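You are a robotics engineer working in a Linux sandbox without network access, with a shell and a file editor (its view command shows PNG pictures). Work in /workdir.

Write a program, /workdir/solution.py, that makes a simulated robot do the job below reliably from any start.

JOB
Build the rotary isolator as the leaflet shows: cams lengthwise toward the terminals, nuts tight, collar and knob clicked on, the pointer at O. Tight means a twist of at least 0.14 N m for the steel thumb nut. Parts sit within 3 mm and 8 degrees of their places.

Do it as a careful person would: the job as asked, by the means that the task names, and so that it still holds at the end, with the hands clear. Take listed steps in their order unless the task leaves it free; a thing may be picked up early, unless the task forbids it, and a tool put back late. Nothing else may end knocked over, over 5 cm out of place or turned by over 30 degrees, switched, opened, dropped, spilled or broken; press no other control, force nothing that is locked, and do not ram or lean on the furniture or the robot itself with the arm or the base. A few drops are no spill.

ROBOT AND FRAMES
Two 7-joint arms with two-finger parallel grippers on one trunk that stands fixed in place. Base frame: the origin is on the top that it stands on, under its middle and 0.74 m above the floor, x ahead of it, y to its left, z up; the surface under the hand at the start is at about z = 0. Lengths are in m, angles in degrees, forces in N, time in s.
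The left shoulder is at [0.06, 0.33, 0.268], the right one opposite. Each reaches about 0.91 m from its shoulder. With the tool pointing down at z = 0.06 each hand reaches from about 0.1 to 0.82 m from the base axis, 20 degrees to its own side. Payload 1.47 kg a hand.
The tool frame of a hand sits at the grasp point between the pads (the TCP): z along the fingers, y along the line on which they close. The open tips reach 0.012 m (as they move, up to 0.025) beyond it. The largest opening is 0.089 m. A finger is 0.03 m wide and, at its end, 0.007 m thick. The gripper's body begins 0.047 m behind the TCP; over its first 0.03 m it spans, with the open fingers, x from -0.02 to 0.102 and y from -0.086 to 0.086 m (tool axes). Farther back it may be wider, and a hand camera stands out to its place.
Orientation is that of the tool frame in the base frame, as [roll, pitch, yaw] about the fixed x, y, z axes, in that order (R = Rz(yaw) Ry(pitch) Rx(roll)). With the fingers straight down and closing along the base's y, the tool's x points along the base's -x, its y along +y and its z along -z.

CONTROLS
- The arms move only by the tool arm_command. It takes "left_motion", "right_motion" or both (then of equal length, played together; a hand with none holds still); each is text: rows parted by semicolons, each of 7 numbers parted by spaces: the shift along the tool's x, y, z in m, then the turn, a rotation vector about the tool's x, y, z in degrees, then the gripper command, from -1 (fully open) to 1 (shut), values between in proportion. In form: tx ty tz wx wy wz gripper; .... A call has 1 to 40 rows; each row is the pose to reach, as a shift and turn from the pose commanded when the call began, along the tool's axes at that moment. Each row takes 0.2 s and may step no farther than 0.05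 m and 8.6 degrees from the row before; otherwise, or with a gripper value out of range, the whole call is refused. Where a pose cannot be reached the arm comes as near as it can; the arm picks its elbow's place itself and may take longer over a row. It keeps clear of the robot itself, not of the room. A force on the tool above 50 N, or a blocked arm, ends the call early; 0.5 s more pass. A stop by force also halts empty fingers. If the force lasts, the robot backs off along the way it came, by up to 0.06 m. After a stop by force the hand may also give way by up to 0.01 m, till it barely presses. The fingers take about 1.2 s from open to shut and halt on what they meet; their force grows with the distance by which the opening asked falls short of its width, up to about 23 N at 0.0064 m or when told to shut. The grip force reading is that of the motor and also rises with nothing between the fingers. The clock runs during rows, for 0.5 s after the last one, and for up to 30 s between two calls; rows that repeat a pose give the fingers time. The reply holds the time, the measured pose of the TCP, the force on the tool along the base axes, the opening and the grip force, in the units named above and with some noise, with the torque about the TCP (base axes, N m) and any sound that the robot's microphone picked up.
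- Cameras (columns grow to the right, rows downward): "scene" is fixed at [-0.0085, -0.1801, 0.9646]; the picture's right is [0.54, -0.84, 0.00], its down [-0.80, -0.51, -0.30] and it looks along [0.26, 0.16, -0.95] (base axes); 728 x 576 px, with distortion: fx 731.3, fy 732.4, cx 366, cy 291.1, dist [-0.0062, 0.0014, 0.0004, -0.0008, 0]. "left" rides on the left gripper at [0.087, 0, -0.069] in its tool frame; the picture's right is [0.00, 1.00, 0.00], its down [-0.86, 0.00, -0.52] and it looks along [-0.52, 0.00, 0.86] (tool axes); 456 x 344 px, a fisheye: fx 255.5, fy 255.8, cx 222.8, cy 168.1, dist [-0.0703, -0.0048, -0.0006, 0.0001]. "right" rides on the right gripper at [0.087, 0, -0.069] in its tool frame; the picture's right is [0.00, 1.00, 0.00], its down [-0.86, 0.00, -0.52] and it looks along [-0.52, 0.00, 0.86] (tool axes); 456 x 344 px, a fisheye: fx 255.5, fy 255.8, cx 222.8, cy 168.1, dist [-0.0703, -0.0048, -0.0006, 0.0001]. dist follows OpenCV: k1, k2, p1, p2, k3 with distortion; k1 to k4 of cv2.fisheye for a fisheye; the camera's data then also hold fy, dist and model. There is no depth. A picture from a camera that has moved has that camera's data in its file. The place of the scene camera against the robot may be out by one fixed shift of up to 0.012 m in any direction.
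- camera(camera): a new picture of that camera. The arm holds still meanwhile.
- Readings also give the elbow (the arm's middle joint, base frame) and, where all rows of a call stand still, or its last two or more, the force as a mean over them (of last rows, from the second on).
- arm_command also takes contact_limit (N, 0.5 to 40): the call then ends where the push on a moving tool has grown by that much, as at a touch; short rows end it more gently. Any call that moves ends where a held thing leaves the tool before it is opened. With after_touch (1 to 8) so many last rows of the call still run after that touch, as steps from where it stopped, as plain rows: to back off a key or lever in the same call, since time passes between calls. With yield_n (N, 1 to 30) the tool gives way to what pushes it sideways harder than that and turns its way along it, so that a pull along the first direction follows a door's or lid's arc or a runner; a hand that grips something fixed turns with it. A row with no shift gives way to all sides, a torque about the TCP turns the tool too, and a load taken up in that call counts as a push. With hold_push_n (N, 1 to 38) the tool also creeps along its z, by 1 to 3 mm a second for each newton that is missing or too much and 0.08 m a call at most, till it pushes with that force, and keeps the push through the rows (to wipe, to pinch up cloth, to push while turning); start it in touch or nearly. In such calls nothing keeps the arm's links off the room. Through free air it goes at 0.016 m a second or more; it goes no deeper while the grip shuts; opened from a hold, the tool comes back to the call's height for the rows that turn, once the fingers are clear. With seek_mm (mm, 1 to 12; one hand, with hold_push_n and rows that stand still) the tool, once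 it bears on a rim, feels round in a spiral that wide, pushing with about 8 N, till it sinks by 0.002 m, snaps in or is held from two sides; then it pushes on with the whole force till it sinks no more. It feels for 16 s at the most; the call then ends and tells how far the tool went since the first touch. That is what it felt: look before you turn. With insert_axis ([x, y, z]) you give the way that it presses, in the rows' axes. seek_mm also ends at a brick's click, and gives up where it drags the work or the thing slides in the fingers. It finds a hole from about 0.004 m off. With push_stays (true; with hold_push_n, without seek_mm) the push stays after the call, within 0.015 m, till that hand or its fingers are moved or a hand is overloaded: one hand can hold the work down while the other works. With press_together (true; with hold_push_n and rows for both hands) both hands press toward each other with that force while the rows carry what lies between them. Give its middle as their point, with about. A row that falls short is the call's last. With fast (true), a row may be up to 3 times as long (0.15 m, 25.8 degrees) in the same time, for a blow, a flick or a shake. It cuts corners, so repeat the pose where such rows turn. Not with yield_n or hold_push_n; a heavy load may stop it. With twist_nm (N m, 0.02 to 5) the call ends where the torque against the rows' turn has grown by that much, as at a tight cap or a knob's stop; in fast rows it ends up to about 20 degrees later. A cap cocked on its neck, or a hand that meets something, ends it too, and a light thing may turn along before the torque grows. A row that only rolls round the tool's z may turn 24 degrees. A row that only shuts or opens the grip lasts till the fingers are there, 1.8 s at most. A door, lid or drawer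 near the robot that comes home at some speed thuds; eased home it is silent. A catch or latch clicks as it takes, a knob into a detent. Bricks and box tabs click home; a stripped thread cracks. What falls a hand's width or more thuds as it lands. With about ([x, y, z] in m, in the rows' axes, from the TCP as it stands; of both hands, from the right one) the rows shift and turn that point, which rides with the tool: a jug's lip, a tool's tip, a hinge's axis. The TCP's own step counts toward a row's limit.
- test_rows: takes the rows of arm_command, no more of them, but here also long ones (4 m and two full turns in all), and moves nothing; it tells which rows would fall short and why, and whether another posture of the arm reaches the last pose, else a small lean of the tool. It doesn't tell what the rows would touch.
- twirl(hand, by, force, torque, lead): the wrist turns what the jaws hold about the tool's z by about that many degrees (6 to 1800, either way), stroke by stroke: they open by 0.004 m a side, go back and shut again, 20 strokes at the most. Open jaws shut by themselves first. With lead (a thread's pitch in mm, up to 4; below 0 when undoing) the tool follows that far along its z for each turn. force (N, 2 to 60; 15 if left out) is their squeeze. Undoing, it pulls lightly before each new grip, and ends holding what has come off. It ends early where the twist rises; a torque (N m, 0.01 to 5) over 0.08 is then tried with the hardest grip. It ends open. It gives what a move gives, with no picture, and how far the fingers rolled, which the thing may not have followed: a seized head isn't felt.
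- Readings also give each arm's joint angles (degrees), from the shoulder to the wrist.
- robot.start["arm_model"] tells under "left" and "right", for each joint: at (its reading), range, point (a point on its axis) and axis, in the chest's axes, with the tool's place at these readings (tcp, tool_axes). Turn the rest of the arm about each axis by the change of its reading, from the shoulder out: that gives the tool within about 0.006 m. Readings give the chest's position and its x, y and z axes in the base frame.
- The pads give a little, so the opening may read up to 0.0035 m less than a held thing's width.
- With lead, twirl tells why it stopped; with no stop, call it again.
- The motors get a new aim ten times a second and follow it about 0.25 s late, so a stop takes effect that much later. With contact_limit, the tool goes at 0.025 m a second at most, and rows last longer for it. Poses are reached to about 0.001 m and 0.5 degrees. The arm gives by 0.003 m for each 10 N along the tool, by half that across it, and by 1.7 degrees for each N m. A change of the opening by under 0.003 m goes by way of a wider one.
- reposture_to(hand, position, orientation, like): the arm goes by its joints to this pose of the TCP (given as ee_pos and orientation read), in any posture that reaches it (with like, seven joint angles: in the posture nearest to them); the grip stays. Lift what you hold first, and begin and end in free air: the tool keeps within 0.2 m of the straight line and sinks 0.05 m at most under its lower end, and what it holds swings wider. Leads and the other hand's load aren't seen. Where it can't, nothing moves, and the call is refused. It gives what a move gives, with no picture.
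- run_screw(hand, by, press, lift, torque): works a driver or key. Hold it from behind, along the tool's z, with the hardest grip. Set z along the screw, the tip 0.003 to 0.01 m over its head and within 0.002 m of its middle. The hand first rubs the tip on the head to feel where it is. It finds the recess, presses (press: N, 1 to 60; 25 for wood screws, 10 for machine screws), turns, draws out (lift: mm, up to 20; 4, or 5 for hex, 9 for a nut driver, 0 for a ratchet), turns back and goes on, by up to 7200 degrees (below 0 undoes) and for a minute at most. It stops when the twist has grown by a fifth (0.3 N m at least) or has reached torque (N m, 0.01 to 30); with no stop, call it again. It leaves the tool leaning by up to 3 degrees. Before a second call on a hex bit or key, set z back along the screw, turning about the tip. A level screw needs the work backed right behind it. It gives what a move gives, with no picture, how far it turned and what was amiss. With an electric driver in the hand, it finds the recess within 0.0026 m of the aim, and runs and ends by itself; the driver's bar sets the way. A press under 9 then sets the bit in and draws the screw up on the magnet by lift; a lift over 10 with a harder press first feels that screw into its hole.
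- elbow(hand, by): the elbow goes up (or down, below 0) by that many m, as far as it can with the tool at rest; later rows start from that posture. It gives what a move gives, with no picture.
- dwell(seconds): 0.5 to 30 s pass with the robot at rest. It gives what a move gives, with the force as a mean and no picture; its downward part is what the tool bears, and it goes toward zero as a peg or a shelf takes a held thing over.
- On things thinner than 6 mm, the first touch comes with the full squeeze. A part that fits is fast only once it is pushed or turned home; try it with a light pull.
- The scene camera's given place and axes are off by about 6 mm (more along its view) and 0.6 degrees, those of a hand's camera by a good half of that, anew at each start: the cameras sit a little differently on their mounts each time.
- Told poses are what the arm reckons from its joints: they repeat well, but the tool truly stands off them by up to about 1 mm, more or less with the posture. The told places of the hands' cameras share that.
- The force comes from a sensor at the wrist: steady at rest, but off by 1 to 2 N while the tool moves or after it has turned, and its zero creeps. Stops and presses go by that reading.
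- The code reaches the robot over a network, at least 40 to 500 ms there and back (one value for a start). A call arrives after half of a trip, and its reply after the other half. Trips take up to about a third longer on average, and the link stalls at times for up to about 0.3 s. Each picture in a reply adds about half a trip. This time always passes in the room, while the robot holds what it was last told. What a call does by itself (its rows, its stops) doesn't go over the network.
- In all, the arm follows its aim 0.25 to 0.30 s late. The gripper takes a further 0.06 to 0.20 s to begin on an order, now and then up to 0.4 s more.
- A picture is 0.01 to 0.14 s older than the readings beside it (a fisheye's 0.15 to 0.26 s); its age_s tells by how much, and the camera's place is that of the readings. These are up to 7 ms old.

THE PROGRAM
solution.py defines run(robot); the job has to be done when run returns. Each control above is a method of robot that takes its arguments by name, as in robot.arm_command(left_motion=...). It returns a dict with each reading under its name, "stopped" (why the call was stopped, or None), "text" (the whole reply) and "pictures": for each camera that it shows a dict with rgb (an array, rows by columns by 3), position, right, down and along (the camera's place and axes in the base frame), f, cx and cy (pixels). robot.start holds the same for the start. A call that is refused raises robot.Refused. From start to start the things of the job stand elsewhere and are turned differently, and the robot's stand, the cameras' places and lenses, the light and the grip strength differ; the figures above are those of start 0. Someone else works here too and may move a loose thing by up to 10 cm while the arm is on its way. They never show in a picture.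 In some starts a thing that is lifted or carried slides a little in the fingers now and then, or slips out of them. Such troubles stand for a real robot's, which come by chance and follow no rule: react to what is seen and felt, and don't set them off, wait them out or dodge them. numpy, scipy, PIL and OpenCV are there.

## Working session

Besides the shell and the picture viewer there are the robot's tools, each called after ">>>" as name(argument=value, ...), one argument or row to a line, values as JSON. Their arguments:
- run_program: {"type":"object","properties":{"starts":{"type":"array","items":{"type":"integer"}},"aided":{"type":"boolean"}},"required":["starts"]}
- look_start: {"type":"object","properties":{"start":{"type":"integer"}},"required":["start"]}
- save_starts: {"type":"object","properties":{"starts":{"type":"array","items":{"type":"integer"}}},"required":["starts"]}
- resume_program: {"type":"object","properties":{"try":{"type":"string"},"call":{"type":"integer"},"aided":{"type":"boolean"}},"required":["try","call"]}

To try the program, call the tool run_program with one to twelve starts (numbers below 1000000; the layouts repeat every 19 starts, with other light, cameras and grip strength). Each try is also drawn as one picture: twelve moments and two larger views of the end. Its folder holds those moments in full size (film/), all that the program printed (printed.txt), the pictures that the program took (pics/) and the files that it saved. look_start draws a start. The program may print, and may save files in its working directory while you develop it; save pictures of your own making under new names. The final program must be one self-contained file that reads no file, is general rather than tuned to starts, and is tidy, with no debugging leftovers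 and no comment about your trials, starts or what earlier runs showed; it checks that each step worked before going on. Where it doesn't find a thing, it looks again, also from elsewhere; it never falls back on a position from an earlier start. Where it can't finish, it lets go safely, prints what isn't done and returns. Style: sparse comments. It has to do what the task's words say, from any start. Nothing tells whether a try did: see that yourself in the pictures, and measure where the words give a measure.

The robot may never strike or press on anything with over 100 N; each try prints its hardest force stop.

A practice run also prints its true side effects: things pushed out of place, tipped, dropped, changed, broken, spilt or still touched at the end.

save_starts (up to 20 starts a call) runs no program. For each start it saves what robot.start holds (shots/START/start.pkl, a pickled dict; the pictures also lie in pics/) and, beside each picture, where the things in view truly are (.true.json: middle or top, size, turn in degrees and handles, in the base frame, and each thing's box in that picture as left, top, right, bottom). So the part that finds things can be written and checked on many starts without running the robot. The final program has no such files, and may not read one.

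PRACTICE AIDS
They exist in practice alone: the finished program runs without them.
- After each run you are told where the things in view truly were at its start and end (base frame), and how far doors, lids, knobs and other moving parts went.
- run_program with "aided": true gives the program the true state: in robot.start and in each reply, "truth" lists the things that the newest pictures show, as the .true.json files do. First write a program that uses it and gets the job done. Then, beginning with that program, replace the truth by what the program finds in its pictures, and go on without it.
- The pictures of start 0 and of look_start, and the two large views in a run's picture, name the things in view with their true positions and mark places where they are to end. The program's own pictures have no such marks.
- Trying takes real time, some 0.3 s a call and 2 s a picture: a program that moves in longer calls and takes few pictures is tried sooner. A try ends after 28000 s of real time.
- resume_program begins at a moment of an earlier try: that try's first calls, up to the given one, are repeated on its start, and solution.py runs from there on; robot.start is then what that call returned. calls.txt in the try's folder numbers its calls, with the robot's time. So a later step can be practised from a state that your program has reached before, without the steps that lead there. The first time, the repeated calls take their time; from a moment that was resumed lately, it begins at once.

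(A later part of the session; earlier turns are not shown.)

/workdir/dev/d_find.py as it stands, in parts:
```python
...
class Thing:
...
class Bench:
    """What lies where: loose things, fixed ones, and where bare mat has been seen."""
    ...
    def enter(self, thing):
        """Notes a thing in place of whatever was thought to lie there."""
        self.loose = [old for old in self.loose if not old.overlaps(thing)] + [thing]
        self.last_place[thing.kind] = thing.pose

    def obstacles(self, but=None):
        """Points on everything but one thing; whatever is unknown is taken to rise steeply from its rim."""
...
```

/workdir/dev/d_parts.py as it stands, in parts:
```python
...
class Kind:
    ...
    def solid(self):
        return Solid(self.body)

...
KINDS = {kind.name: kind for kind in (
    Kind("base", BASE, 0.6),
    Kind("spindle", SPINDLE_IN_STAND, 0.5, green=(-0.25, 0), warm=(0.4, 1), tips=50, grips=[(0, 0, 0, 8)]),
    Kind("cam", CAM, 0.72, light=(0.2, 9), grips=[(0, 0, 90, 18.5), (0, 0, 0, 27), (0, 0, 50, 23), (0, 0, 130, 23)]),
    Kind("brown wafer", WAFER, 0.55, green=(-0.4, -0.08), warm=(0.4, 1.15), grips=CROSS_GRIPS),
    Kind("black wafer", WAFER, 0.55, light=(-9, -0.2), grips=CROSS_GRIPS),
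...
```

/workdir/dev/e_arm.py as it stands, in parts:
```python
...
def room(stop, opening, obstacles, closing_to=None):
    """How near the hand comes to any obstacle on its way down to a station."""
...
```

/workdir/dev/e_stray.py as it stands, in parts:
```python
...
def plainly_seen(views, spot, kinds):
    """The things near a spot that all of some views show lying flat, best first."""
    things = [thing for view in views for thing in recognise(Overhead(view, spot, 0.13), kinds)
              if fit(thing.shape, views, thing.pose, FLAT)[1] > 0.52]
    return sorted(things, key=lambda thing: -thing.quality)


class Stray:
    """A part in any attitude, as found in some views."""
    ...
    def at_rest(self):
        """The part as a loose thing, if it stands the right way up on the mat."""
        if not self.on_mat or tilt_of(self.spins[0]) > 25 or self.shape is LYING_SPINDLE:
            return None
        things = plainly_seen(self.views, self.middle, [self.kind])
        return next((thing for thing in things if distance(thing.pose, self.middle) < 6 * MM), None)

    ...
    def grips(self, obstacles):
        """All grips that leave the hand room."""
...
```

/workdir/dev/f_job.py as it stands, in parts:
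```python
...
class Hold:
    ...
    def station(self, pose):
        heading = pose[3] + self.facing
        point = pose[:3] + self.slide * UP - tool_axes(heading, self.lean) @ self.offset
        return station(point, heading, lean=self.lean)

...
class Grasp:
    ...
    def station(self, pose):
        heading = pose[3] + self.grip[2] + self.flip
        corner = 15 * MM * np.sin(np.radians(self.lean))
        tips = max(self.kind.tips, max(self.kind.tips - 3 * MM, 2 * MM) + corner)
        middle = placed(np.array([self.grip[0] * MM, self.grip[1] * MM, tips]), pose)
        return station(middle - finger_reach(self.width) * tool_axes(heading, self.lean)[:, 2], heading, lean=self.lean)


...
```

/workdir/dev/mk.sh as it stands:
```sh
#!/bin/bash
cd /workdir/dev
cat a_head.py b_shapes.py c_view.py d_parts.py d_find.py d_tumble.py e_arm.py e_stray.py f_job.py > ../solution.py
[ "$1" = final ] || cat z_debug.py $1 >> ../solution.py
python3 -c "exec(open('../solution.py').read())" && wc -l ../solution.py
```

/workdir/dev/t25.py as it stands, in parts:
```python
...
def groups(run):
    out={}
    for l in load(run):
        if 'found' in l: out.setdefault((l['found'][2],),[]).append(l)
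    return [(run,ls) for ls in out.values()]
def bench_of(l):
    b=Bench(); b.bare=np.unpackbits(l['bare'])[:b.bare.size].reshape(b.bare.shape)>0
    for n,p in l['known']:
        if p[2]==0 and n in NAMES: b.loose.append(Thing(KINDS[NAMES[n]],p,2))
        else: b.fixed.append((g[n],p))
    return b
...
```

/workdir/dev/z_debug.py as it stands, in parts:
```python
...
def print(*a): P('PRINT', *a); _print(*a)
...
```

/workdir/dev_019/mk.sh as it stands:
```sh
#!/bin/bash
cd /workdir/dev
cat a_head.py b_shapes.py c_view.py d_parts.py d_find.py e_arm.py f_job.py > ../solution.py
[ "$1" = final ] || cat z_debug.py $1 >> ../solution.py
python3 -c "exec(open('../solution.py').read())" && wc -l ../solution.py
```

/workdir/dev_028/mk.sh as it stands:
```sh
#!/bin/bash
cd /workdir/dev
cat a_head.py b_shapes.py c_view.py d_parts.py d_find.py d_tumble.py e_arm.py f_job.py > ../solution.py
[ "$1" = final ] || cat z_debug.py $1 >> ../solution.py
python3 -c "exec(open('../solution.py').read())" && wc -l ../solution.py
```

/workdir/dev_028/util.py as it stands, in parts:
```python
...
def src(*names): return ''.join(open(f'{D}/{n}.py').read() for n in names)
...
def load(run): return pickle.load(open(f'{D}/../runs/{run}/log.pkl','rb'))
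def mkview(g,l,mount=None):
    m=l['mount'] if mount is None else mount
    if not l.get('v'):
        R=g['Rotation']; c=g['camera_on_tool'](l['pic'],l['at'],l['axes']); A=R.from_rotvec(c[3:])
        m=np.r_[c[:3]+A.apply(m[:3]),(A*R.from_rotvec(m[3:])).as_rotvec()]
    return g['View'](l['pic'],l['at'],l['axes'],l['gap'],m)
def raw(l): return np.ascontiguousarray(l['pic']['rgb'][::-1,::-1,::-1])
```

```bash
cd /workdir/dev; export OMP_NUM_THREADS=1 OPENBLAS_NUM_THREADS=1; cat > t26.py <<'EOF'
from t25 import *
ls=[x for r,x in groups('029_start3') if abs(x[-1]['n']-767)<12][0]
l=ls[-1]; k=KINDS[l['name']]; b=bench_of(l); views=[mkview(g,x) for x in ls]
for t in plainly_seen(views,l['spot'],[x for x in KINDS.values() if x is not k and x.name not in('base','spindle')])[::-1]: b.enter(t)
s=Stray(k,views,b,l['spot'],l['spread'])
print(s.middle*1000,s.match,s.score,s.at_rest())
b.bare|=np.linalg.norm(b.cells-s.middle*[1,1,0],axis=2)<k.solid.radius
G=sorted(s.grips(b.obstacles()),key=lambda x:x.cost)
print(len(G))
for x in G[:6]: print('%.1f'%x.cost,x.stop*[1000,1000,1000,1,1],x.width*1000,x.opening*1000)
cv2.imwrite('../v/a.png',np.hstack([raw(x) for x in ls]))
EOF
python3 t26.py
cat > t27.py <<'EOF'
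from util import *
import sys,glob
g={}; exec(src('a_head','b_shapes','c_view','d_parts','d_find','d_tumble','e_arm','e_stray','f_job'),g); globals().update(g)
ims=[]
for f in sorted(glob.glob('../runs/02[79]*/snaps.pkl'))+sorted(glob.glob('../runs/019*/snaps.pkl')):
    S=pickle.load(open(f,'rb'))
    if not S: continue
    s=pickle.loads(S[0]); b=Bench()
    if len(s['bare'])*8<b.bare.size: continue
    b.bare=np.unpackbits(s['bare'])[:b.bare.size].reshape(b.bare.shape)>0
    b.loose=[Thing(KINDS[n],p,q) for n,p,q in s['loose']]; b.fixed=[(g[n],p) for n,p in s['fixed']]
    out=[]
    for t in b.loose:
        ob=b.obstacles(but=t); best=max(room(gr.station(t.pose),gr.opening,ob) for fl in range(0,360,90 if t.kind.name=='spindle' else 180 if t.shape.period or t.shape.marks else 30) for gr in [Grasp(None,t.kind,t.kind.grips[0],fl,0)])
        out.append('%s %.0f'%(t.kind.name[:5],best*1000))
    print(f[8:-10],' '.join(out))
    ob=b.obstacles(); im=np.zeros((*b.bare.shape,3),np.uint8); im[b.bare]=(0,90,0)
    c=np.int32(np.rint((ob[:,:2]-b.cells[0,0,:2])/b.CELL)); ok=(c>=0).all(1)&(c<b.bare.shape).all(1)
    im[c[ok,0],c[ok,1],2]=np.clip(80+ob[ok,2]*700,0,255)
    ims.append(im[::-1,::-1])
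while len(ims)%4: ims.append(ims[0]*0)
cv2.imwrite('../v/b.png',np.vstack([np.hstack(ims[i:i+4]) for i in range(0,len(ims),4)]))
EOF
python3 t27.py
```

```text
[385.3 139.6   6.8] 1.0642819316524266 1.0642819316524266 None
5
13.9 [416.3 141.4  28.9 363.3   0. ] 54.0 65.49005078706946
26.7 [397.9 151.5  32.8 403.3  25. ] 54.00000000000002 86.50373856152146
27.0 [407.9 160.9  28.9 403.3   0. ] 54.000000000000014 85.77120392171062
28.4 [411.2 164.   26.2 403.3  12. ] 54.000000000000014 85.14081033851497
28.4 [411.2 164.   26.2 403.3  12. ] 54.000000000000014 85.14081033851497
027_start1 black 34 bush 67 brown 53 grey  7 cam 10 cam 4 cam 16 top p 24 spind 53 colla 13 nut 20 nut 29 knob 21
027_start12 black 55 grey  39 brown 35 cam 15 cam 62 cam 27 top p 13 colla 34 spind 52 nut 44 knob 29 nut 35 bush 28
027_start16 black 41 bush 48 brown 29 grey  38 cam 0 nut 41 cam 49 cam 17 top p 6 colla 28 spind 40 nut 23 knob 42
027_start18 black 32 grey  60 bush 48 brown 60 cam 9 cam 27 top p 22 colla 20 spind 45 cam 17 nut 25 nut 23 knob 44
027_start2 top p 41 black 21 brown 82 bush 0 cam 57 cam 41 grey  13 colla 1 spind 39 nut 3 nut 41 cam 41 knob 34
027_start3 black 35 grey  59 bush 58 brown 78 cam 0 cam 37 cam 25 top p 8 colla 0 spind 40 nut 47 knob 30 nut 3
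027_start9 black 45 grey  60 brown 44 top p 18 cam 0 cam 69 cam 37 nut 30 nut 61 colla 21 spind 54 knob 23 bush 15
029_start0 top p 41 brown 29 bush 46 cam 27 nut 25 grey  10 black 16 colla 27 spind 51 knob 30 nut 15 cam 31 cam 28
029_start12 black 55 grey  43 brown 34 cam 15 cam 62 cam 28 top p 16 colla 34 spind 52 nut 45 knob 29 nut 35 bush 28
029_start16 black 41 bush 48 brown 0 grey  38 cam 0 nut 41 cam 49 cam 19 top p 7 colla 30 spind 51 nut 22 knob 40
029_start3 grey  59 black 35 bush 58 brown 79 cam 0 cam 36 cam 26 top p 12 colla 0 spind 39 nut 42 knob 26 nut 2
019_start0 top p 42 brown 29 bush 46 nut 24 cam 26 grey  7 black 17 colla 27 spind 51 knob 27 nut 15 cam 28 cam 30
019_start10 grey  46 brown 28 black 43 nut 33 top p 37 cam 43 cam 47 cam 42 colla 0 spind 43 nut 19 knob 48 bush 28
019_start11 black 55 top p 85 grey  40 cam 28 cam 5 cam 47 bush 11 brown 11 colla 0 spind 41 nut 45 knob 26 nut 35
019_start12 black 54 grey  39 brown 33 cam 16 cam 26 cam 62 top p 13 colla 34 spind 52 nut 43 knob 30 nut 36 bush 27
019_start13 black 13 grey  71 brown 48 cam 0 bush 52 nut 46 cam 39 cam 35 nut 40 top p 3 colla 33 spind 52 knob 32
019_start15 grey  26 black 46 brown 94 cam 0 cam 0 nut 9 cam 40 nut 54 knob 24 top p 15 spind 41 colla 16 bush 11
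019_start5 black 62 top p 31 cam 14 cam 45 cam 26 knob 9 grey  15 brown 54 spind 48 colla 0 bush 29 nut 43 nut 30
019_start9 black 47 grey  60 brown 45 top p 15 cam 0 cam 69 cam 36 nut 29 nut 58 colla 20 spind 53 bush 15 knob 23
```

View /workdir/v/b.png

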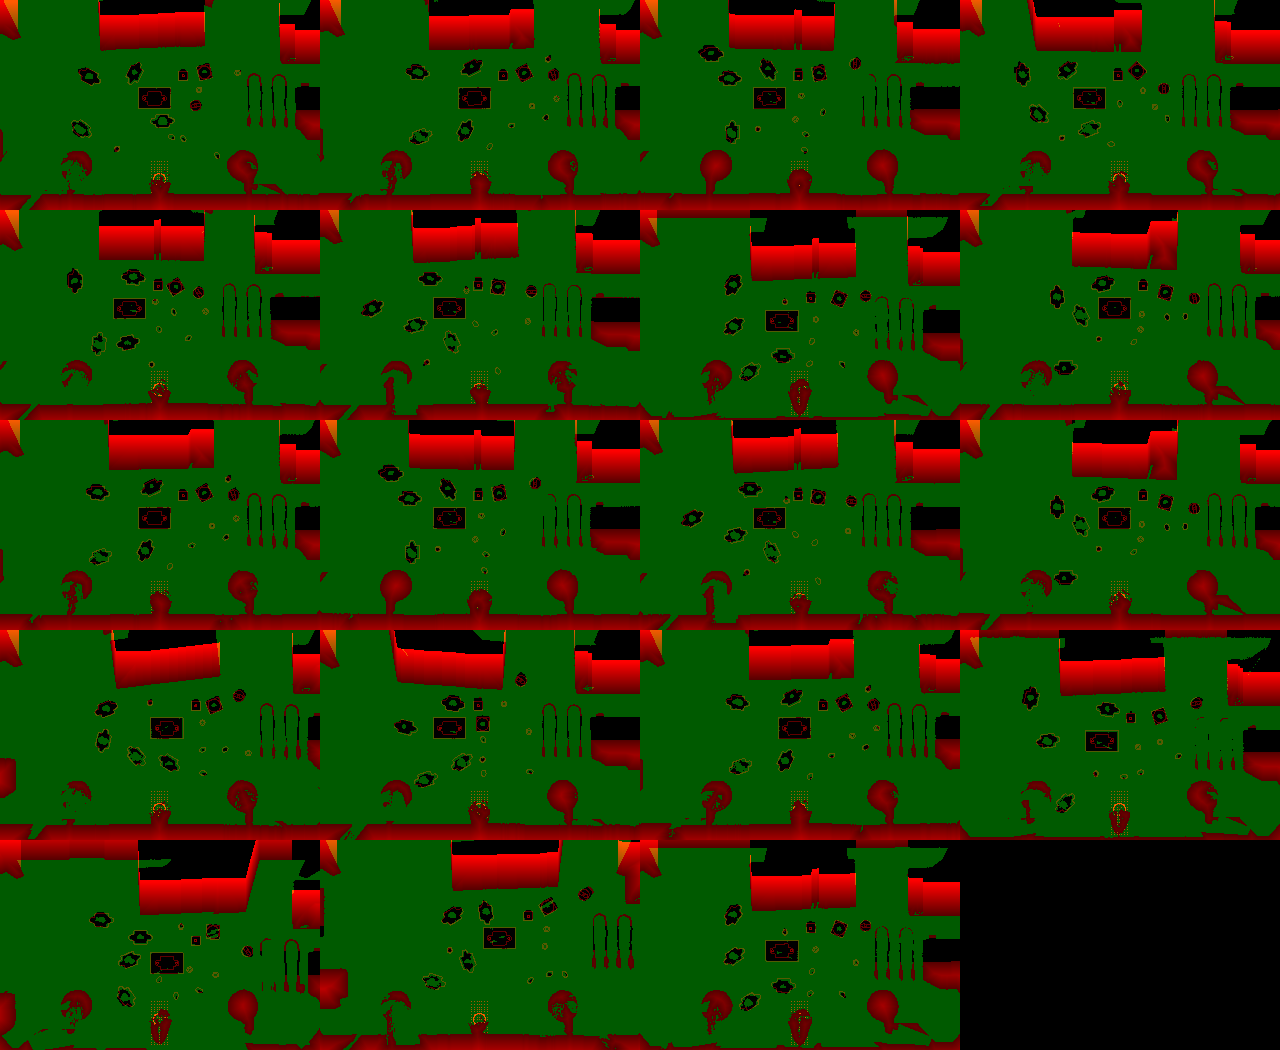

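```bash
cd /workdir/dev; ./mk.sh
```

```text
1847 ../solution.py
```

>>> run_program(
  starts=[25,26,27,28,29,30,31,32,33,34,35,36],
  aided=true,
)

```text
start 25: the program ran to its end; ended at 1052 s after 580 calls; force stops 0; side effects: none; picture: runs/030_start25/film.png
truly, at the start (base frame, m): square spindle middle [0.365, -0.145, 0.046], turned -90.0 degrees; brown contact wafer middle [0.419, 0.19, 0.007], turned 2.0 degrees; white cam middle [0.164, -0.159, 0.007], turned 160.0 degrees; black contact wafer middle [0.101, 0.214, 0.007], turned 57.0 degrees; white cam middle [0.083, -0.089, 0.007], turned -134.0 degrees; grey contact wafer middle [0.253, 0.217, 0.007], turned 24.0 degrees; white cam middle [0.227, -0.346, 0.007], turned 165.0 degrees; top plate middle [0.131, 0.065, 0.004], turned -164.0 degrees; brass bush middle [0.224, -0.145, 0.008], turned 106.0 degrees; steel thumb nut middle [0.208, -0.203, 0.007], turned -66.0 degrees; steel thumb nut middle [0.206, -0.271, 0.007], turned -44.0 degrees; orange collar middle [0.302, -0.268, 0.011], turned -36.0 degrees; red pointer knob middle [0.407, -0.266, 0.016], turned 123.0 degrees; leaflet middle [0.557, -0.116, 0.133], turned -88.0 degrees; detent hub middle [0.275, -0.03, 0.012], turned to 0.0 degrees (shut 0.0, open 90.0); red lead middle [0.292, -0.43, 0.003]
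truly, at the end (base frame, m): square spindle middle [0.275, -0.03, 0.05], turned -90.0 degrees; brown contact wafer middle [0.275, -0.03, 0.027], turned -90.0 degrees; black contact wafer middle [0.275, -0.03, 0.041], turned 90.0 degrees; grey contact wafer middle [0.275, -0.03, 0.055], turned -90.0 degrees; white cam middle [0.275, -0.03, 0.055], turned 91.0 degrees; top plate middle [0.275, -0.03, 0.066], turned 90.0 degrees; brass bush middle [0.275, -0.03, 0.07], turned -161.0 degrees; steel thumb nut middle [0.275, -0.068, 0.077], turned -43.0 degrees; steel thumb nut middle [0.275, 0.008, 0.077], turned 8.0 degrees; orange collar middle [0.275, -0.03, 0.081], turned -89.0 degrees; red pointer knob middle [0.275, -0.03, 0.097], turned -89.0 degrees; red lead middle [0.292, -0.43, 0.003]; red plug middle [0.173, -0.406, 0.006], turned -90.0 degrees; red plug middle [0.173, -0.454, 0.006], turned -90.0 degrees; yellow lead middle [0.292, -0.528, 0.003]; yellow plug middle [0.173, -0.504, 0.006], turned -90.0 degrees
truly, parts that move: detent hub turns from 0 (shut) to 90 (open) degrees: 0 at the start, 0 to 0 on the way, 0 at the end
Trying again: the black wafer slipped out of the fingers.
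The isolator is built.

start 26: the program ran to its end; ended at 841 s after 495 calls; force stops 0; side effects: none; picture: runs/030_start26/film.png
truly, at the start (base frame, m): square spindle middle [0.415, -0.045, 0.046], turned -90.0 degrees; brown contact wafer middle [0.495, 0.35, 0.007], turned 141.0 degrees; white cam middle [0.16, 0.025, 0.007], turned -100.0 degrees; black contact wafer middle [0.228, 0.225, 0.007], turned 153.0 degrees; white cam middle [0.182, -0.093, 0.007], turned -6.0 degrees; grey contact wafer middle [0.3, 0.376, 0.007], turned -88.0 degrees; white cam middle [0.121, -0.244, 0.007], turned 100.0 degrees; top plate middle [0.442, 0.078, 0.004], turned 16.0 degrees; brass bush middle [0.224, 0.07, 0.008], turned 100.0 degrees; steel thumb nut middle [0.371, -0.136, 0.007], turned 135.0 degrees; steel thumb nut middle [0.349, -0.243, 0.007], turned 175.0 degrees; orange collar middle [0.282, -0.049, 0.011], turned -113.0 degrees; red pointer knob middle [0.423, -0.262, 0.016], turned -37.0 degrees; red lead middle [0.342, -0.33, 0.003]; detent hub middle [0.325, 0.07, 0.012], turned to 0.0 degrees (shut 0.0, open 90.0); red plug middle [0.223, -0.306, 0.006], turned -90.0 degrees
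truly, at the end (base frame, m): square spindle middle [0.325, 0.07, 0.05], turned -89.0 degrees; brown contact wafer middle [0.325, 0.07, 0.027], turned 90.0 degrees; black contact wafer middle [0.325, 0.07, 0.041], turned 90.0 degrees; grey contact wafer middle [0.325, 0.07, 0.055], turned 90.0 degrees; top plate middle [0.325, 0.07, 0.066], turned 90.0 degrees; brass bush middle [0.325, 0.07, 0.07], turned 143.0 degrees; steel thumb nut middle [0.325, 0.032, 0.077], turned 169.0 degrees; steel thumb nut middle [0.325, 0.108, 0.077], turned -132.0 degrees; orange collar middle [0.325, 0.07, 0.081], turned -90.0 degrees; red pointer knob middle [0.325, 0.07, 0.097], turned -90.0 degrees; yellow plug middle [0.223, -0.404, 0.006], turned -90.0 degrees; yellow plug middle [0.223, -0.452, 0.006], turned -90.0 degrees; yellow lead middle [0.342, -0.428, 0.003]; red plug middle [0.223, -0.354, 0.006], turned -90.0 degrees; red lead middle [0.342, -0.33, 0.003]; red plug middle [0.223, -0.306, 0.006], turned -90.0 degrees
truly, parts that move: detent hub turns from 0 (shut) to 90 (open) degrees: 0 at the start, 0 to 0 on the way, 0 at the end
The isolator is built.

start 27: the program ran to its end; ended at 1190 s after 632 calls; force stops 0; side effects: none; picture: runs/030_start27/film.png
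truly, at the start (base frame, m): square spindle middle [0.415, -0.145, 0.046], turned -90.0 degrees; brown contact wafer middle [0.454, 0.183, 0.007], turned 86.0 degrees; white cam middle [0.25, -0.112, 0.007], turned 131.0 degrees; black contact wafer middle [0.172, 0.132, 0.007], turned -70.0 degrees; white cam middle [0.134, -0.13, 0.007], turned -90.0 degrees; grey contact wafer middle [0.284, 0.128, 0.007], turned 22.0 degrees; white cam middle [0.236, -0.279, 0.007], turned -47.0 degrees; top plate middle [0.177, -0.039, 0.004], turned 87.0 degrees; brass bush middle [0.407, -0.082, 0.008], turned -46.0 degrees; steel thumb nut middle [0.359, -0.164, 0.007], turned -140.0 degrees; steel thumb nut middle [0.307, -0.363, 0.007], turned 74.0 degrees; orange collar middle [0.34, -0.252, 0.011], turned 58.0 degrees; red pointer knob middle [0.369, -0.367, 0.016], turned -141.0 degrees; leaflet middle [0.573, -0.102, 0.133], turned -84.0 degrees; red lead middle [0.342, -0.43, 0.003]; red plug middle [0.223, -0.406, 0.006], turned -90.0 degrees
truly, at the end (base frame, m): square spindle middle [0.325, -0.03, 0.05], turned -87.0 degrees; brown contact wafer middle [0.325, -0.03, 0.027], turned 90.0 degrees; black contact wafer middle [0.325, -0.03, 0.041], turned -90.0 degrees; grey contact wafer middle [0.325, -0.03, 0.055], turned -90.0 degrees; top plate middle [0.325, -0.03, 0.066], turned 90.0 degrees; brass bush middle [0.326, -0.03, 0.07], turned -89.0 degrees; steel thumb nut middle [0.325, 0.008, 0.077], turned -153.0 degrees; steel thumb nut middle [0.325, -0.068, 0.077], turned 149.0 degrees; orange collar middle [0.325, -0.03, 0.081], turned -90.0 degrees; red pointer knob middle [0.325, -0.03, 0.097], turned -91.0 degrees; red plug middle [0.223,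 -0.406, 0.006], turned -90.0 degrees; red plug middle [0.223, -0.454, 0.006], turned -90.0 degrees; red lead middle [0.342, -0.43, 0.003]; yellow plug middle [0.223, -0.504, 0.006], turned -90.0 degrees; yellow lead middle [0.342, -0.528, 0.003]; yellow plug middle [0.223, -0.552, 0.006], turned -90.0 degrees
truly, parts that move: detent hub turns from 0 (shut) to 90 (open) degrees: 0 at the start, 0 to 0 on the way, 0 at the end
Trying again: the grey wafer slipped out of the fingers.
Trying again: the nut slipped out of the fingers.
The isolator is built.

start 28: the program ran to its end; ended at 833 s after 495 calls; force stops 0; side effects: none; picture: runs/030_start28/film.png
truly, at the start (base frame, m): square spindle middle [0.365, -0.045, 0.046], turned -90.0 degrees; brown contact wafer middle [0.418, 0.265, 0.007], turned -35.0 degrees; white cam middle [0.193, -0.05, 0.007], turned 65.0 degrees; black contact wafer middle [0.073, 0.199, 0.007], turned -58.0 degrees; white cam middle [0.102, -0.041, 0.007], turned 34.0 degrees; grey contact wafer middle [0.255, 0.263, 0.007], turned -55.0 degrees; white cam middle [0.102, -0.171, 0.007], turned 132.0 degrees; top plate middle [0.136, 0.065, 0.004], turned 86.0 degrees; brass bush middle [0.35, 0.059, 0.008], turned 167.0 degrees; steel thumb nut middle [0.281, -0.066, 0.007], turned -56.0 degrees; steel thumb nut middle [0.228, -0.227, 0.007], turned -49.0 degrees; orange collar middle [0.363, -0.158, 0.011], turned -112.0 degrees; red pointer knob middle [0.375, -0.263, 0.016], turned -3.0 degrees; leaflet middle [0.536, -0.014, 0.133], turned -88.0 degrees; detent hub middle [0.275, 0.07, 0.012], turned to 0.0 degrees (shut 0.0, open 90.0); red lead middle [0.292, -0.33, 0.003]
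truly, at the end (base frame, m): square spindle middle [0.275, 0.07, 0.05], turned -90.0 degrees; brown contact wafer middle [0.275, 0.07, 0.027], turned 90.0 degrees; black contact wafer middle [0.275, 0.07, 0.041], turned -90.0 degrees; grey contact wafer middle [0.275, 0.07, 0.055], turned -91.0 degrees; top plate middle [0.275, 0.07, 0.066], turned 89.0 degrees; brass bush middle [0.275, 0.07, 0.07], turned 69.0 degrees; steel thumb nut middle [0.275, 0.032, 0.077], turned -34.0 degrees; orange collar middle [0.275, 0.07, 0.081], turned -90.0 degrees; yellow lead middle [0.292, -0.428, 0.003]; yellow plug middle [0.173, -0.404, 0.006], turned -90.0 degrees; red lead middle [0.292, -0.33, 0.003]; yellow plug middle [0.173, -0.452, 0.006], turned -90.0 degrees; red plug middle [0.173, -0.354, 0.006], turned -90.0 degrees; red plug middle [0.173, -0.306, 0.006], turned -90.0 degrees; wiring chart middle [0.509, -0.64, 0.133], turned -90.0 degrees
truly, parts that move: detent hub turns from 0 (shut) to 90 (open) degrees: 0 at the start, 0 to 0 on the way, 0 at the end
The isolator is built.

start 29: the program ran to its end; ended at 772 s after 483 calls; force stops 0; side effects: none; picture: runs/030_start29/film.png
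truly, at the start (base frame, m): square spindle middle [0.415, -0.145, 0.046], turned -90.0 degrees; brown contact wafer middle [0.403, 0.213, 0.007], turned -69.0 degrees; white cam middle [0.241, -0.173, 0.007], turned 25.0 degrees; black contact wafer middle [0.213, 0.092, 0.007], turned -139.0 degrees; white cam middle [0.147, -0.174, 0.007], turned -4.0 degrees; grey contact wafer middle [0.277, 0.225, 0.007], turned 167.0 degrees; white cam middle [0.241, -0.262, 0.007], turned -144.0 degrees; top plate middle [0.187, -0.039, 0.004], turned 59.0 degrees; brass bush middle [0.427, 0.038, 0.008], turned 170.0 degrees; steel thumb nut middle [0.348, -0.172, 0.007], turned 148.0 degrees; steel thumb nut middle [0.225, -0.356, 0.007], turned -50.0 degrees; orange collar middle [0.416, -0.219, 0.011], turned 22.0 degrees; red pointer knob middle [0.453, -0.316, 0.016], turned 160.0 degrees; leaflet middle [0.601, -0.024, 0.133], turned -83.0 degrees; yellow lead middle [0.342, -0.528, 0.003]; red lead middle [0.342, -0.43, 0.003]
truly, at the end (base frame, m): square spindle middle [0.325, -0.03, 0.05], turned -90.0 degrees; brown contact wafer middle [0.325, -0.03, 0.027], turned -90.0 degrees; black contact wafer middle [0.325, -0.03, 0.041], turned -90.0 degrees; grey contact wafer middle [0.325, -0.03, 0.055], turned 90.0 degrees; top plate middle [0.326, -0.03, 0.066], turned 90.0 degrees; brass bush middle [0.325, -0.03, 0.07], turned 139.0 degrees; steel thumb nut middle [0.325, -0.068, 0.077], turned 169.0 degrees; steel thumb nut middle [0.325, 0.008, 0.077], turned 21.0 degrees; orange collar middle [0.326, -0.03, 0.081], turned -90.0 degrees; red pointer knob middle [0.325, -0.03, 0.097], turned -90.0 degrees; red plug middle [0.223, -0.406, 0.006], turned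 -90.0 degrees; red plug middle [0.223, -0.454, 0.006], turned -90.0 degrees; red lead middle [0.342, -0.43, 0.003]; yellow plug middle [0.223, -0.504, 0.006], turned -90.0 degrees; yellow lead middle [0.342, -0.528, 0.003]; yellow plug middle [0.223, -0.552, 0.006], turned -90.0 degrees
truly, parts that move: detent hub turns from 0 (shut) to 90 (open) degrees: 0 at the start, 0 to 0 on the way, 0 at the end
The isolator is built.

start 30: the program ran to its end; ended at 1981 s after 1094 calls; force stops 7, the hardest at 78 N; side effects: none; picture: runs/030_start30/film.png
truly, at the start (base frame, m): square spindle middle [0.415, 0.005, 0.046], turned -90.0 degrees; brown contact wafer middle [0.422, 0.106, 0.007], turned 82.0 degrees; white cam middle [0.28, -0.016, 0.007], turned 124.0 degrees; black contact wafer middle [0.121, 0.215, 0.007], turned -73.0 degrees; white cam middle [0.143, -0.017, 0.007], turned 92.0 degrees; grey contact wafer middle [0.189, 0.071, 0.007], turned -57.0 degrees; white cam middle [0.153, -0.203, 0.007], turned -178.0 degrees; top plate middle [0.329, 0.295, 0.004], turned -103.0 degrees; brass bush middle [0.2, -0.013, 0.008], turned -127.0 degrees; steel thumb nut middle [0.423, -0.097, 0.007], turned -46.0 degrees; steel thumb nut middle [0.312, -0.198, 0.007], turned -156.0 degrees; orange collar middle [0.342, -0.013, 0.011], turned -91.0 degrees; red pointer knob middle [0.516, -0.166, 0.016], turned 146.0 degrees; detent hub middle [0.325, 0.12, 0.012], turned to 0.0 degrees (shut 0.0, open 90.0); leaflet middle [0.587, 0.11, 0.133], turned -94.0 degrees; red lead middle [0.342, -0.28, 0.003]
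truly, at the end (base frame, m): square spindle middle [0.325, 0.12, 0.05], turned -90.0 degrees; brown contact wafer middle [0.325, 0.12, 0.027], turned 90.0 degrees; white cam middle [0.325, 0.12, 0.041], turned -90.0 degrees; black contact wafer middle [0.325, 0.12, 0.041], turned -90.0 degrees; white cam middle [0.143, -0.017, 0.007], turned 92.0 degrees; grey contact wafer middle [0.189, 0.071, 0.007], turned -57.0 degrees; top plate middle [0.329, 0.295, 0.004], turned -103.0 degrees; brass bush middle [0.2, -0.013, 0.008], turned -127.0 degrees; steel thumb nut middle [0.423, -0.097, 0.007], turned -46.0 degrees; steel thumb nut middle [0.312, -0.198, 0.007], turned -156.0 degrees; orange collar middle [0.342, -0.013, 0.011], turned -91.0 degrees; red pointer knob middle [0.516, -0.166, 0.016], turned 146.0 degrees; yellow plug middle [0.223, -0.402, 0.006], turned -90.0 degrees; yellow plug middle [0.223, -0.354, 0.006], turned -90.0 degrees; yellow lead middle [0.342, -0.378, 0.003]; red plug middle [0.223, -0.304, 0.006], turned -90.0 degrees
truly, parts that move: detent hub turns from 0 (shut) to 90 (open) degrees: 0 at the start, 0 to 0 on the way, 0 at the end
Trying again: the black wafer is not seen in its place.
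Trying again: the black wafer shifted in the fingers.
Trying again: the black wafer slipped out of the fingers.
Trying again: the right hand was stopped on its way.
Trying again: the right hand was stopped on its way.
Trying again: the right hand was stopped on its way.
Trying again: the right hand was stopped on its way.
Trying again: the right hand was stopped on its way.
Trying again: the right hand was stopped on its way.
Trying again: the right hand was stopped on its way.
Stopped: the black wafer could not be fitted. Not done: black wafer, cam, grey wafer, top plate, bush, nut, nut, collar, knob.

start 31: the program ran to its end; ended at 699 s after 438 calls; force stops 0; side effects: none; picture: runs/030_start31/film.png
truly, at the start (base frame, m): square spindle middle [0.415, -0.095, 0.046], turned -90.0 degrees; brown contact wafer middle [0.197, 0.057, 0.007], turned 153.0 degrees; white cam middle [0.132, -0.041, 0.007], turned -128.0 degrees; black contact wafer middle [0.172, 0.237, 0.007], turned -71.0 degrees; white cam middle [0.217, -0.129, 0.007], turned 18.0 degrees; grey contact wafer middle [0.426, 0.247, 0.007], turned 86.0 degrees; white cam middle [0.249, -0.267, 0.007], turned 40.0 degrees; top plate middle [0.447, 0.031, 0.004], turned -64.0 degrees; brass bush middle [0.48, -0.274, 0.008], turned -176.0 degrees; steel thumb nut middle [0.294, -0.21, 0.007], turned -5.0 degrees; steel thumb nut middle [0.323, -0.307, 0.007], turned 143.0 degrees; orange collar middle [0.425, -0.179, 0.011], turned -61.0 degrees; red pointer knob middle [0.417, -0.295, 0.016], turned 102.0 degrees; leaflet middle [0.615, -0.007, 0.133], turned -89.0 degrees; red lead middle [0.342, -0.38, 0.003]; red plug middle [0.223, -0.356, 0.006], turned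 -90.0 degrees
truly, at the end (base frame, m): square spindle middle [0.325, 0.02, 0.05], turned -90.0 degrees; brown contact wafer middle [0.325, 0.02, 0.027], turned 90.0 degrees; black contact wafer middle [0.325, 0.02, 0.041], turned -90.0 degrees; grey contact wafer middle [0.325, 0.02, 0.055], turned 90.0 degrees; white cam middle [0.325, 0.02, 0.055], turned 90.0 degrees; top plate middle [0.325, 0.02, 0.066], turned -90.0 degrees; steel thumb nut middle [0.325, 0.058, 0.077], turned 35.0 degrees; orange collar middle [0.325, 0.02, 0.081], turned -90.0 degrees; red plug middle [0.223, -0.404, 0.006], turned -90.0 degrees; yellow plug middle [0.223, -0.454, 0.006], turned -90.0 degrees; red plug middle [0.223, -0.356, 0.006], turned -90.0 degrees; red lead middle [0.342, -0.38, 0.003]; yellow plug middle [0.223, -0.502, 0.006], turned -90.0 degrees; yellow lead middle [0.342, -0.478, 0.003]; wiring chart middle [0.559, -0.69, 0.133], turned -90.0 degrees
truly, parts that move: detent hub turns from 0 (shut) to 90 (open) degrees: 0 at the start, 0 to 0 on the way, 0 at the end
The isolator is built.

start 32: the program ran to its end; ended at 944 s after 509 calls; force stops 0; side effects: none; picture: runs/030_start32/film.png
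truly, at the start (base frame, m): square spindle middle [0.365, -0.045, 0.046], turned -90.0 degrees; brown contact wafer middle [0.444, 0.351, 0.007], turned 168.0 degrees; white cam middle [0.149, -0.084, 0.007], turned 19.0 degrees; black contact wafer middle [0.026, 0.217, 0.007], turned -47.0 degrees; white cam middle [0.132, -0.018, 0.007], turned -174.0 degrees; grey contact wafer middle [0.275, 0.286, 0.007], turned -82.0 degrees; white cam middle [0.215, -0.235, 0.007], turned -134.0 degrees; top plate middle [0.401, 0.047, 0.004], turned 81.0 degrees; brass bush middle [0.143, 0.095, 0.008], turned -95.0 degrees; steel thumb nut middle [0.25, -0.075, 0.007], turned -135.0 degrees; steel thumb nut middle [0.271, -0.162, 0.007], turned 19.0 degrees; orange collar middle [0.374, -0.16, 0.011], turned -72.0 degrees; red pointer knob middle [0.425, -0.306, 0.016], turned -170.0 degrees; red lead middle [0.292, -0.33, 0.003]; yellow lead middle [0.292, -0.428, 0.003]; red plug middle [0.173, -0.306, 0.006], turned -90.0 degrees
truly, at the end (base frame, m): square spindle middle [0.275, 0.07, 0.05], turned -90.0 degrees; brown contact wafer middle [0.275, 0.07, 0.027], turned 89.0 degrees; black contact wafer middle [0.275, 0.07, 0.041], turned 89.0 degrees; grey contact wafer middle [0.275, 0.07, 0.055], turned -90.0 degrees; top plate middle [0.275, 0.07, 0.066], turned 90.0 degrees; brass bush middle [0.276, 0.07, 0.07], turned -128.0 degrees; steel thumb nut middle [0.275, 0.108, 0.077], turned 149.0 degrees; steel thumb nut middle [0.275, 0.032, 0.077], turned 40.0 degrees; orange collar middle [0.275, 0.07, 0.081], turned -90.0 degrees; red pointer knob middle [0.275, 0.07, 0.097], turned -90.0 degrees; yellow lead middle [0.292, -0.428, 0.003]; yellow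 plug middle [0.173, -0.404, 0.006], turned -90.0 degrees; red lead middle [0.292, -0.33, 0.003]; yellow plug middle [0.173, -0.452, 0.006], turned -90.0 degrees; red plug middle [0.173, -0.354, 0.006], turned -90.0 degrees; red plug middle [0.173, -0.306, 0.006], turned -90.0 degrees
truly, parts that move: detent hub turns from 0 (shut) to 90 (open) degrees: 0 at the start, 0 to 0 on the way, 0 at the end
The isolator is built.

start 33: the program ran to its end; ended at 840 s after 538 calls; force stops 0; side effects: none; picture: runs/030_start33/film.png
truly, at the start (base frame, m): square spindle middle [0.415, -0.095, 0.046], turned -90.0 degrees; brown contact wafer middle [0.32, 0.221, 0.007], turned 93.0 degrees; white cam middle [0.209, -0.103, 0.007], turned 29.0 degrees; black contact wafer middle [0.156, 0.15, 0.007], turned -56.0 degrees; white cam middle [0.362, -0.103, 0.007], turned 43.0 degrees; grey contact wafer middle [0.199, 0.038, 0.007], turned -174.0 degrees; white cam middle [0.098, -0.116, 0.007], turned 140.0 degrees; top plate middle [0.424, -0.019, 0.004], turned -93.0 degrees; brass bush middle [0.253, 0.151, 0.008], turned 102.0 degrees; steel thumb nut middle [0.269, -0.083, 0.007], turned -27.0 degrees; steel thumb nut middle [0.295, -0.29, 0.007], turned -47.0 degrees; orange collar middle [0.413, -0.18, 0.011], turned -58.0 degrees; red pointer knob middle [0.421, -0.312, 0.016], turned 164.0 degrees; detent hub middle [0.325, 0.02, 0.012], turned to 0.0 degrees (shut 0.0, open 90.0); leaflet middle [0.595, 0.023, 0.133], turned -98.0 degrees; yellow plug middle [0.223, -0.502, 0.006], turned -90.0 degrees
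truly, at the end (base frame, m): square spindle middle [0.325, 0.02, 0.05], turned -90.0 degrees; brown contact wafer middle [0.325, 0.02, 0.027], turned 90.0 degrees; black contact wafer middle [0.325, 0.02, 0.041], turned 90.0 degrees; grey contact wafer middle [0.325, 0.02, 0.055], turned -90.0 degrees; top plate middle [0.325, 0.02, 0.066], turned 90.0 degrees; brass bush middle [0.326, 0.02, 0.07], turned 27.0 degrees; steel thumb nut middle [0.325, -0.018, 0.077], turned -120.0 degrees; steel thumb nut middle [0.325, 0.058, 0.077], turned 7.0 degrees; orange collar middle [0.325, 0.02, 0.081], turned -90.0 degrees; red pointer knob middle [0.325, 0.02, 0.097], turned -90.0 degrees; red plug middle [0.223, -0.404, 0.006], turned -90.0 degrees; yellow plug middle [0.223, -0.454, 0.006], turned -90.0 degrees; red plug middle [0.223, -0.356, 0.006], turned -90.0 degrees; red lead middle [0.342, -0.38, 0.003]; yellow plug middle [0.223, -0.502, 0.006], turned -90.0 degrees; yellow lead middle [0.342, -0.478, 0.003]
truly, parts that move: detent hub turns from 0 (shut) to 90 (open) degrees: 0 at the start, 0 to 0 on the way, -0 at the end
The isolator is built.

start 34: the program ran to its end; ended at 982 s after 588 calls; force stops 0; side effects: none; picture: runs/030_start34/film.png
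truly, at the start (base frame, m): square spindle middle [0.315, -0.145, 0.046], turned -90.0 degrees; brown contact wafer middle [0.398, 0.232, 0.007], turned 90.0 degrees; white cam middle [0.157, 0.001, 0.007], turned -118.0 degrees; black contact wafer middle [0.092, 0.133, 0.007], turned 36.0 degrees; white cam middle [0.093, -0.066, 0.007], turned 92.0 degrees; grey contact wafer middle [0.238, 0.121, 0.007], turned 111.0 degrees; white cam middle [0.117, -0.159, 0.007], turned 159.0 degrees; top plate middle [0.328, 0.076, 0.004], turned -90.0 degrees; brass bush middle [0.372, -0.087, 0.008], turned -95.0 degrees; steel thumb nut middle [0.2, -0.121, 0.007], turned 10.0 degrees; steel thumb nut middle [0.179, -0.225, 0.007], turned 17.0 degrees; orange collar middle [0.35, -0.214, 0.011], turned -93.0 degrees; red pointer knob middle [0.273, -0.352, 0.016], turned 118.0 degrees; leaflet middle [0.515, -0.128, 0.133], turned -87.0 degrees; detent hub middle [0.225, -0.03, 0.012], turned to 0.0 degrees (shut 0.0, open 90.0); red lead middle [0.242, -0.43, 0.003]
truly, at the end (base frame, m): square spindle middle [0.225, -0.03, 0.05], turned -90.0 degrees; brown contact wafer middle [0.225, -0.03, 0.027], turned 89.0 degrees; black contact wafer middle [0.225, -0.03, 0.041], turned -91.0 degrees; grey contact wafer middle [0.225, -0.03, 0.055], turned -91.0 degrees; top plate middle [0.225, -0.03, 0.066], turned -91.0 degrees; brass bush middle [0.225, -0.03, 0.07], turned -156.0 degrees; steel thumb nut middle [0.225, 0.008, 0.077], turned 8.0 degrees; steel thumb nut middle [0.225, -0.068, 0.077], turned 69.0 degrees; orange collar middle [0.225, -0.03, 0.081], turned -90.0 degrees; red pointer knob middle [0.225, -0.03, 0.097], turned -89.0 degrees; red lead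 middle [0.242, -0.43, 0.003]; yellow lead middle [0.242, -0.528, 0.003]; red plug middle [0.123, -0.406, 0.006], turned -90.0 degrees; red plug middle [0.123, -0.454, 0.006], turned -90.0 degrees; yellow plug middle [0.123, -0.504, 0.006], turned -90.0 degrees; yellow plug middle [0.123, -0.552, 0.006], turned -90.0 degrees
truly, parts that move: detent hub turns from 0 (shut) to 90 (open) degrees: 0 at the start, 0 to 0 on the way, 0 at the end
Trying again: the cam slipped out of the fingers.
The isolator is built.

start 35: the program ran to its end; ended at 1288 s after 775 calls; force stops 0; side effects: none; picture: runs/030_start35/film.png
truly, at the start (base frame, m): square spindle middle [0.415, 0.005, 0.046], turned -90.0 degrees; brown contact wafer middle [0.501, 0.351, 0.007], turned 93.0 degrees; white cam middle [0.117, -0.019, 0.007], turned -39.0 degrees; black contact wafer middle [0.188, 0.269, 0.007], turned -178.0 degrees; white cam middle [0.181, -0.026, 0.007], turned -25.0 degrees; grey contact wafer middle [0.402, 0.279, 0.007], turned -90.0 degrees; white cam middle [0.27, -0.095, 0.007], turned -111.0 degrees; top plate middle [0.44, 0.125, 0.004], turned -148.0 degrees; brass bush middle [0.202, 0.167, 0.008], turned 52.0 degrees; steel thumb nut middle [0.336, -0.007, 0.007], turned -112.0 degrees; steel thumb nut middle [0.242, 0.016, 0.007], turned -95.0 degrees; orange collar middle [0.425, -0.079, 0.011], turned -80.0 degrees; red pointer knob middle [0.463, -0.223, 0.016], turned 82.0 degrees; detent hub middle [0.325, 0.12, 0.012], turned to 0.0 degrees (shut 0.0, open 90.0); red lead middle [0.342, -0.28, 0.003]; leaflet middle [0.614, 0.068, 0.133], turned -91.0 degrees
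truly, at the end (base frame, m): square spindle middle [0.325, 0.12, 0.05], turned 90.0 degrees; brown contact wafer middle [0.325, 0.12, 0.027], turned -90.0 degrees; black contact wafer middle [0.325, 0.12, 0.041], turned 90.0 degrees; grey contact wafer middle [0.325, 0.12, 0.055], turned -90.0 degrees; top plate middle [0.325, 0.12, 0.066], turned -90.0 degrees; brass bush middle [0.325, 0.12, 0.07], turned 45.0 degrees; steel thumb nut middle [0.325, 0.158, 0.077], turned -177.0 degrees; steel thumb nut middle [0.325, 0.082, 0.077], turned -148.0 degrees; orange collar middle [0.325, 0.12, 0.081], turned -90.0 degrees; red pointer knob middle [0.216, 0.114, 0.016], turned -144.0 degrees; yellow plug middle [0.223, -0.402, 0.006], turned -90.0 degrees; yellow plug middle [0.223, -0.354, 0.006], turned -90.0 degrees; yellow lead middle [0.342, -0.378, 0.003]; red plug middle [0.223, -0.304, 0.006], turned -90.0 degrees; red lead middle [0.342, -0.28, 0.003]; red plug middle [0.223, -0.256, 0.006], turned -90.0 degrees
truly, parts that move: detent hub turns from 0 (shut) to 90 (open) degrees: 0 at the start, 0 to 0 on the way, 0 at the end
Trying again: the spindle is not seen in its place.
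Trying again: the knob did not click on.
Trying again: the knob did not click on.
Trying again: the knob did not click on.
Trying again: the knob did not click on.
Trying again: the knob did not click on.
Trying again: the knob did not click on.
Trying again: the knob did not click on.
Trying again: the knob did not click on.
Trying again: the knob did not click on.
Trying again: the knob did not click on.
Stopped: the knob could not be fitted. Not done: knob.

start 36: the program ran to its end; ended at 878 s after 512 calls; force stops 0; side effects: none; picture: runs/030_start36/film.png
truly, at the start (base frame, m): square spindle middle [0.415, -0.095, 0.046], turned -90.0 degrees; brown contact wafer middle [0.464, 0.268, 0.007], turned 64.0 degrees; white cam middle [0.205, -0.065, 0.007], turned 42.0 degrees; black contact wafer middle [0.136, 0.21, 0.007], turned -130.0 degrees; white cam middle [0.148, -0.044, 0.007], turned -40.0 degrees; grey contact wafer middle [0.226, 0.043, 0.007], turned 134.0 degrees; white cam middle [0.207, -0.238, 0.007], turned 145.0 degrees; top plate middle [0.356, 0.23, 0.004], turned 59.0 degrees; brass bush middle [0.124, -0.127, 0.008], turned -144.0 degrees; steel thumb nut middle [0.315, -0.139, 0.007], turned -2.0 degrees; steel thumb nut middle [0.332, -0.201, 0.007], turned 49.0 degrees; orange collar middle [0.44, -0.179, 0.011], turned -76.0 degrees; red pointer knob middle [0.41, -0.304, 0.016], turned -138.0 degrees; red lead middle [0.342, -0.38, 0.003]; detent hub middle [0.325, 0.02, 0.012], turned to 0.0 degrees (shut 0.0, open 90.0); leaflet middle [0.606, -0.051, 0.133], turned -95.0 degrees
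truly, at the end (base frame, m): square spindle middle [0.325, 0.02, 0.05], turned -90.0 degrees; brown contact wafer middle [0.325, 0.02, 0.027], turned -91.0 degrees; black contact wafer middle [0.325, 0.02, 0.041], turned 89.0 degrees; grey contact wafer middle [0.325, 0.02, 0.055], turned 90.0 degrees; white cam middle [0.325, 0.02, 0.055], turned 90.0 degrees; top plate middle [0.325, 0.02, 0.066], turned -91.0 degrees; brass bush middle [0.325, 0.02, 0.07], turned -128.0 degrees; steel thumb nut middle [0.325, -0.018, 0.077], turned 32.0 degrees; steel thumb nut middle [0.325, 0.058, 0.077], turned 88.0 degrees; orange collar middle [0.325, 0.02, 0.081], turned -90.0 degrees; red pointer knob middle [0.325, 0.02, 0.097], turned -90.0 degrees; red plug middle [0.223, -0.404, 0.006], turned -90.0 degrees; yellow plug middle [0.223, -0.454, 0.006], turned -90.0 degrees; red plug middle [0.223, -0.356, 0.006], turned -90.0 degrees; red lead middle [0.342, -0.38, 0.003]; yellow plug middle [0.223, -0.502, 0.006], turned -90.0 degrees
truly, parts that move: detent hub turns from 0 (shut) to 90 (open) degrees: 0 at the start, 0 to 0 on the way, 0 at the end
The isolator is built.
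```

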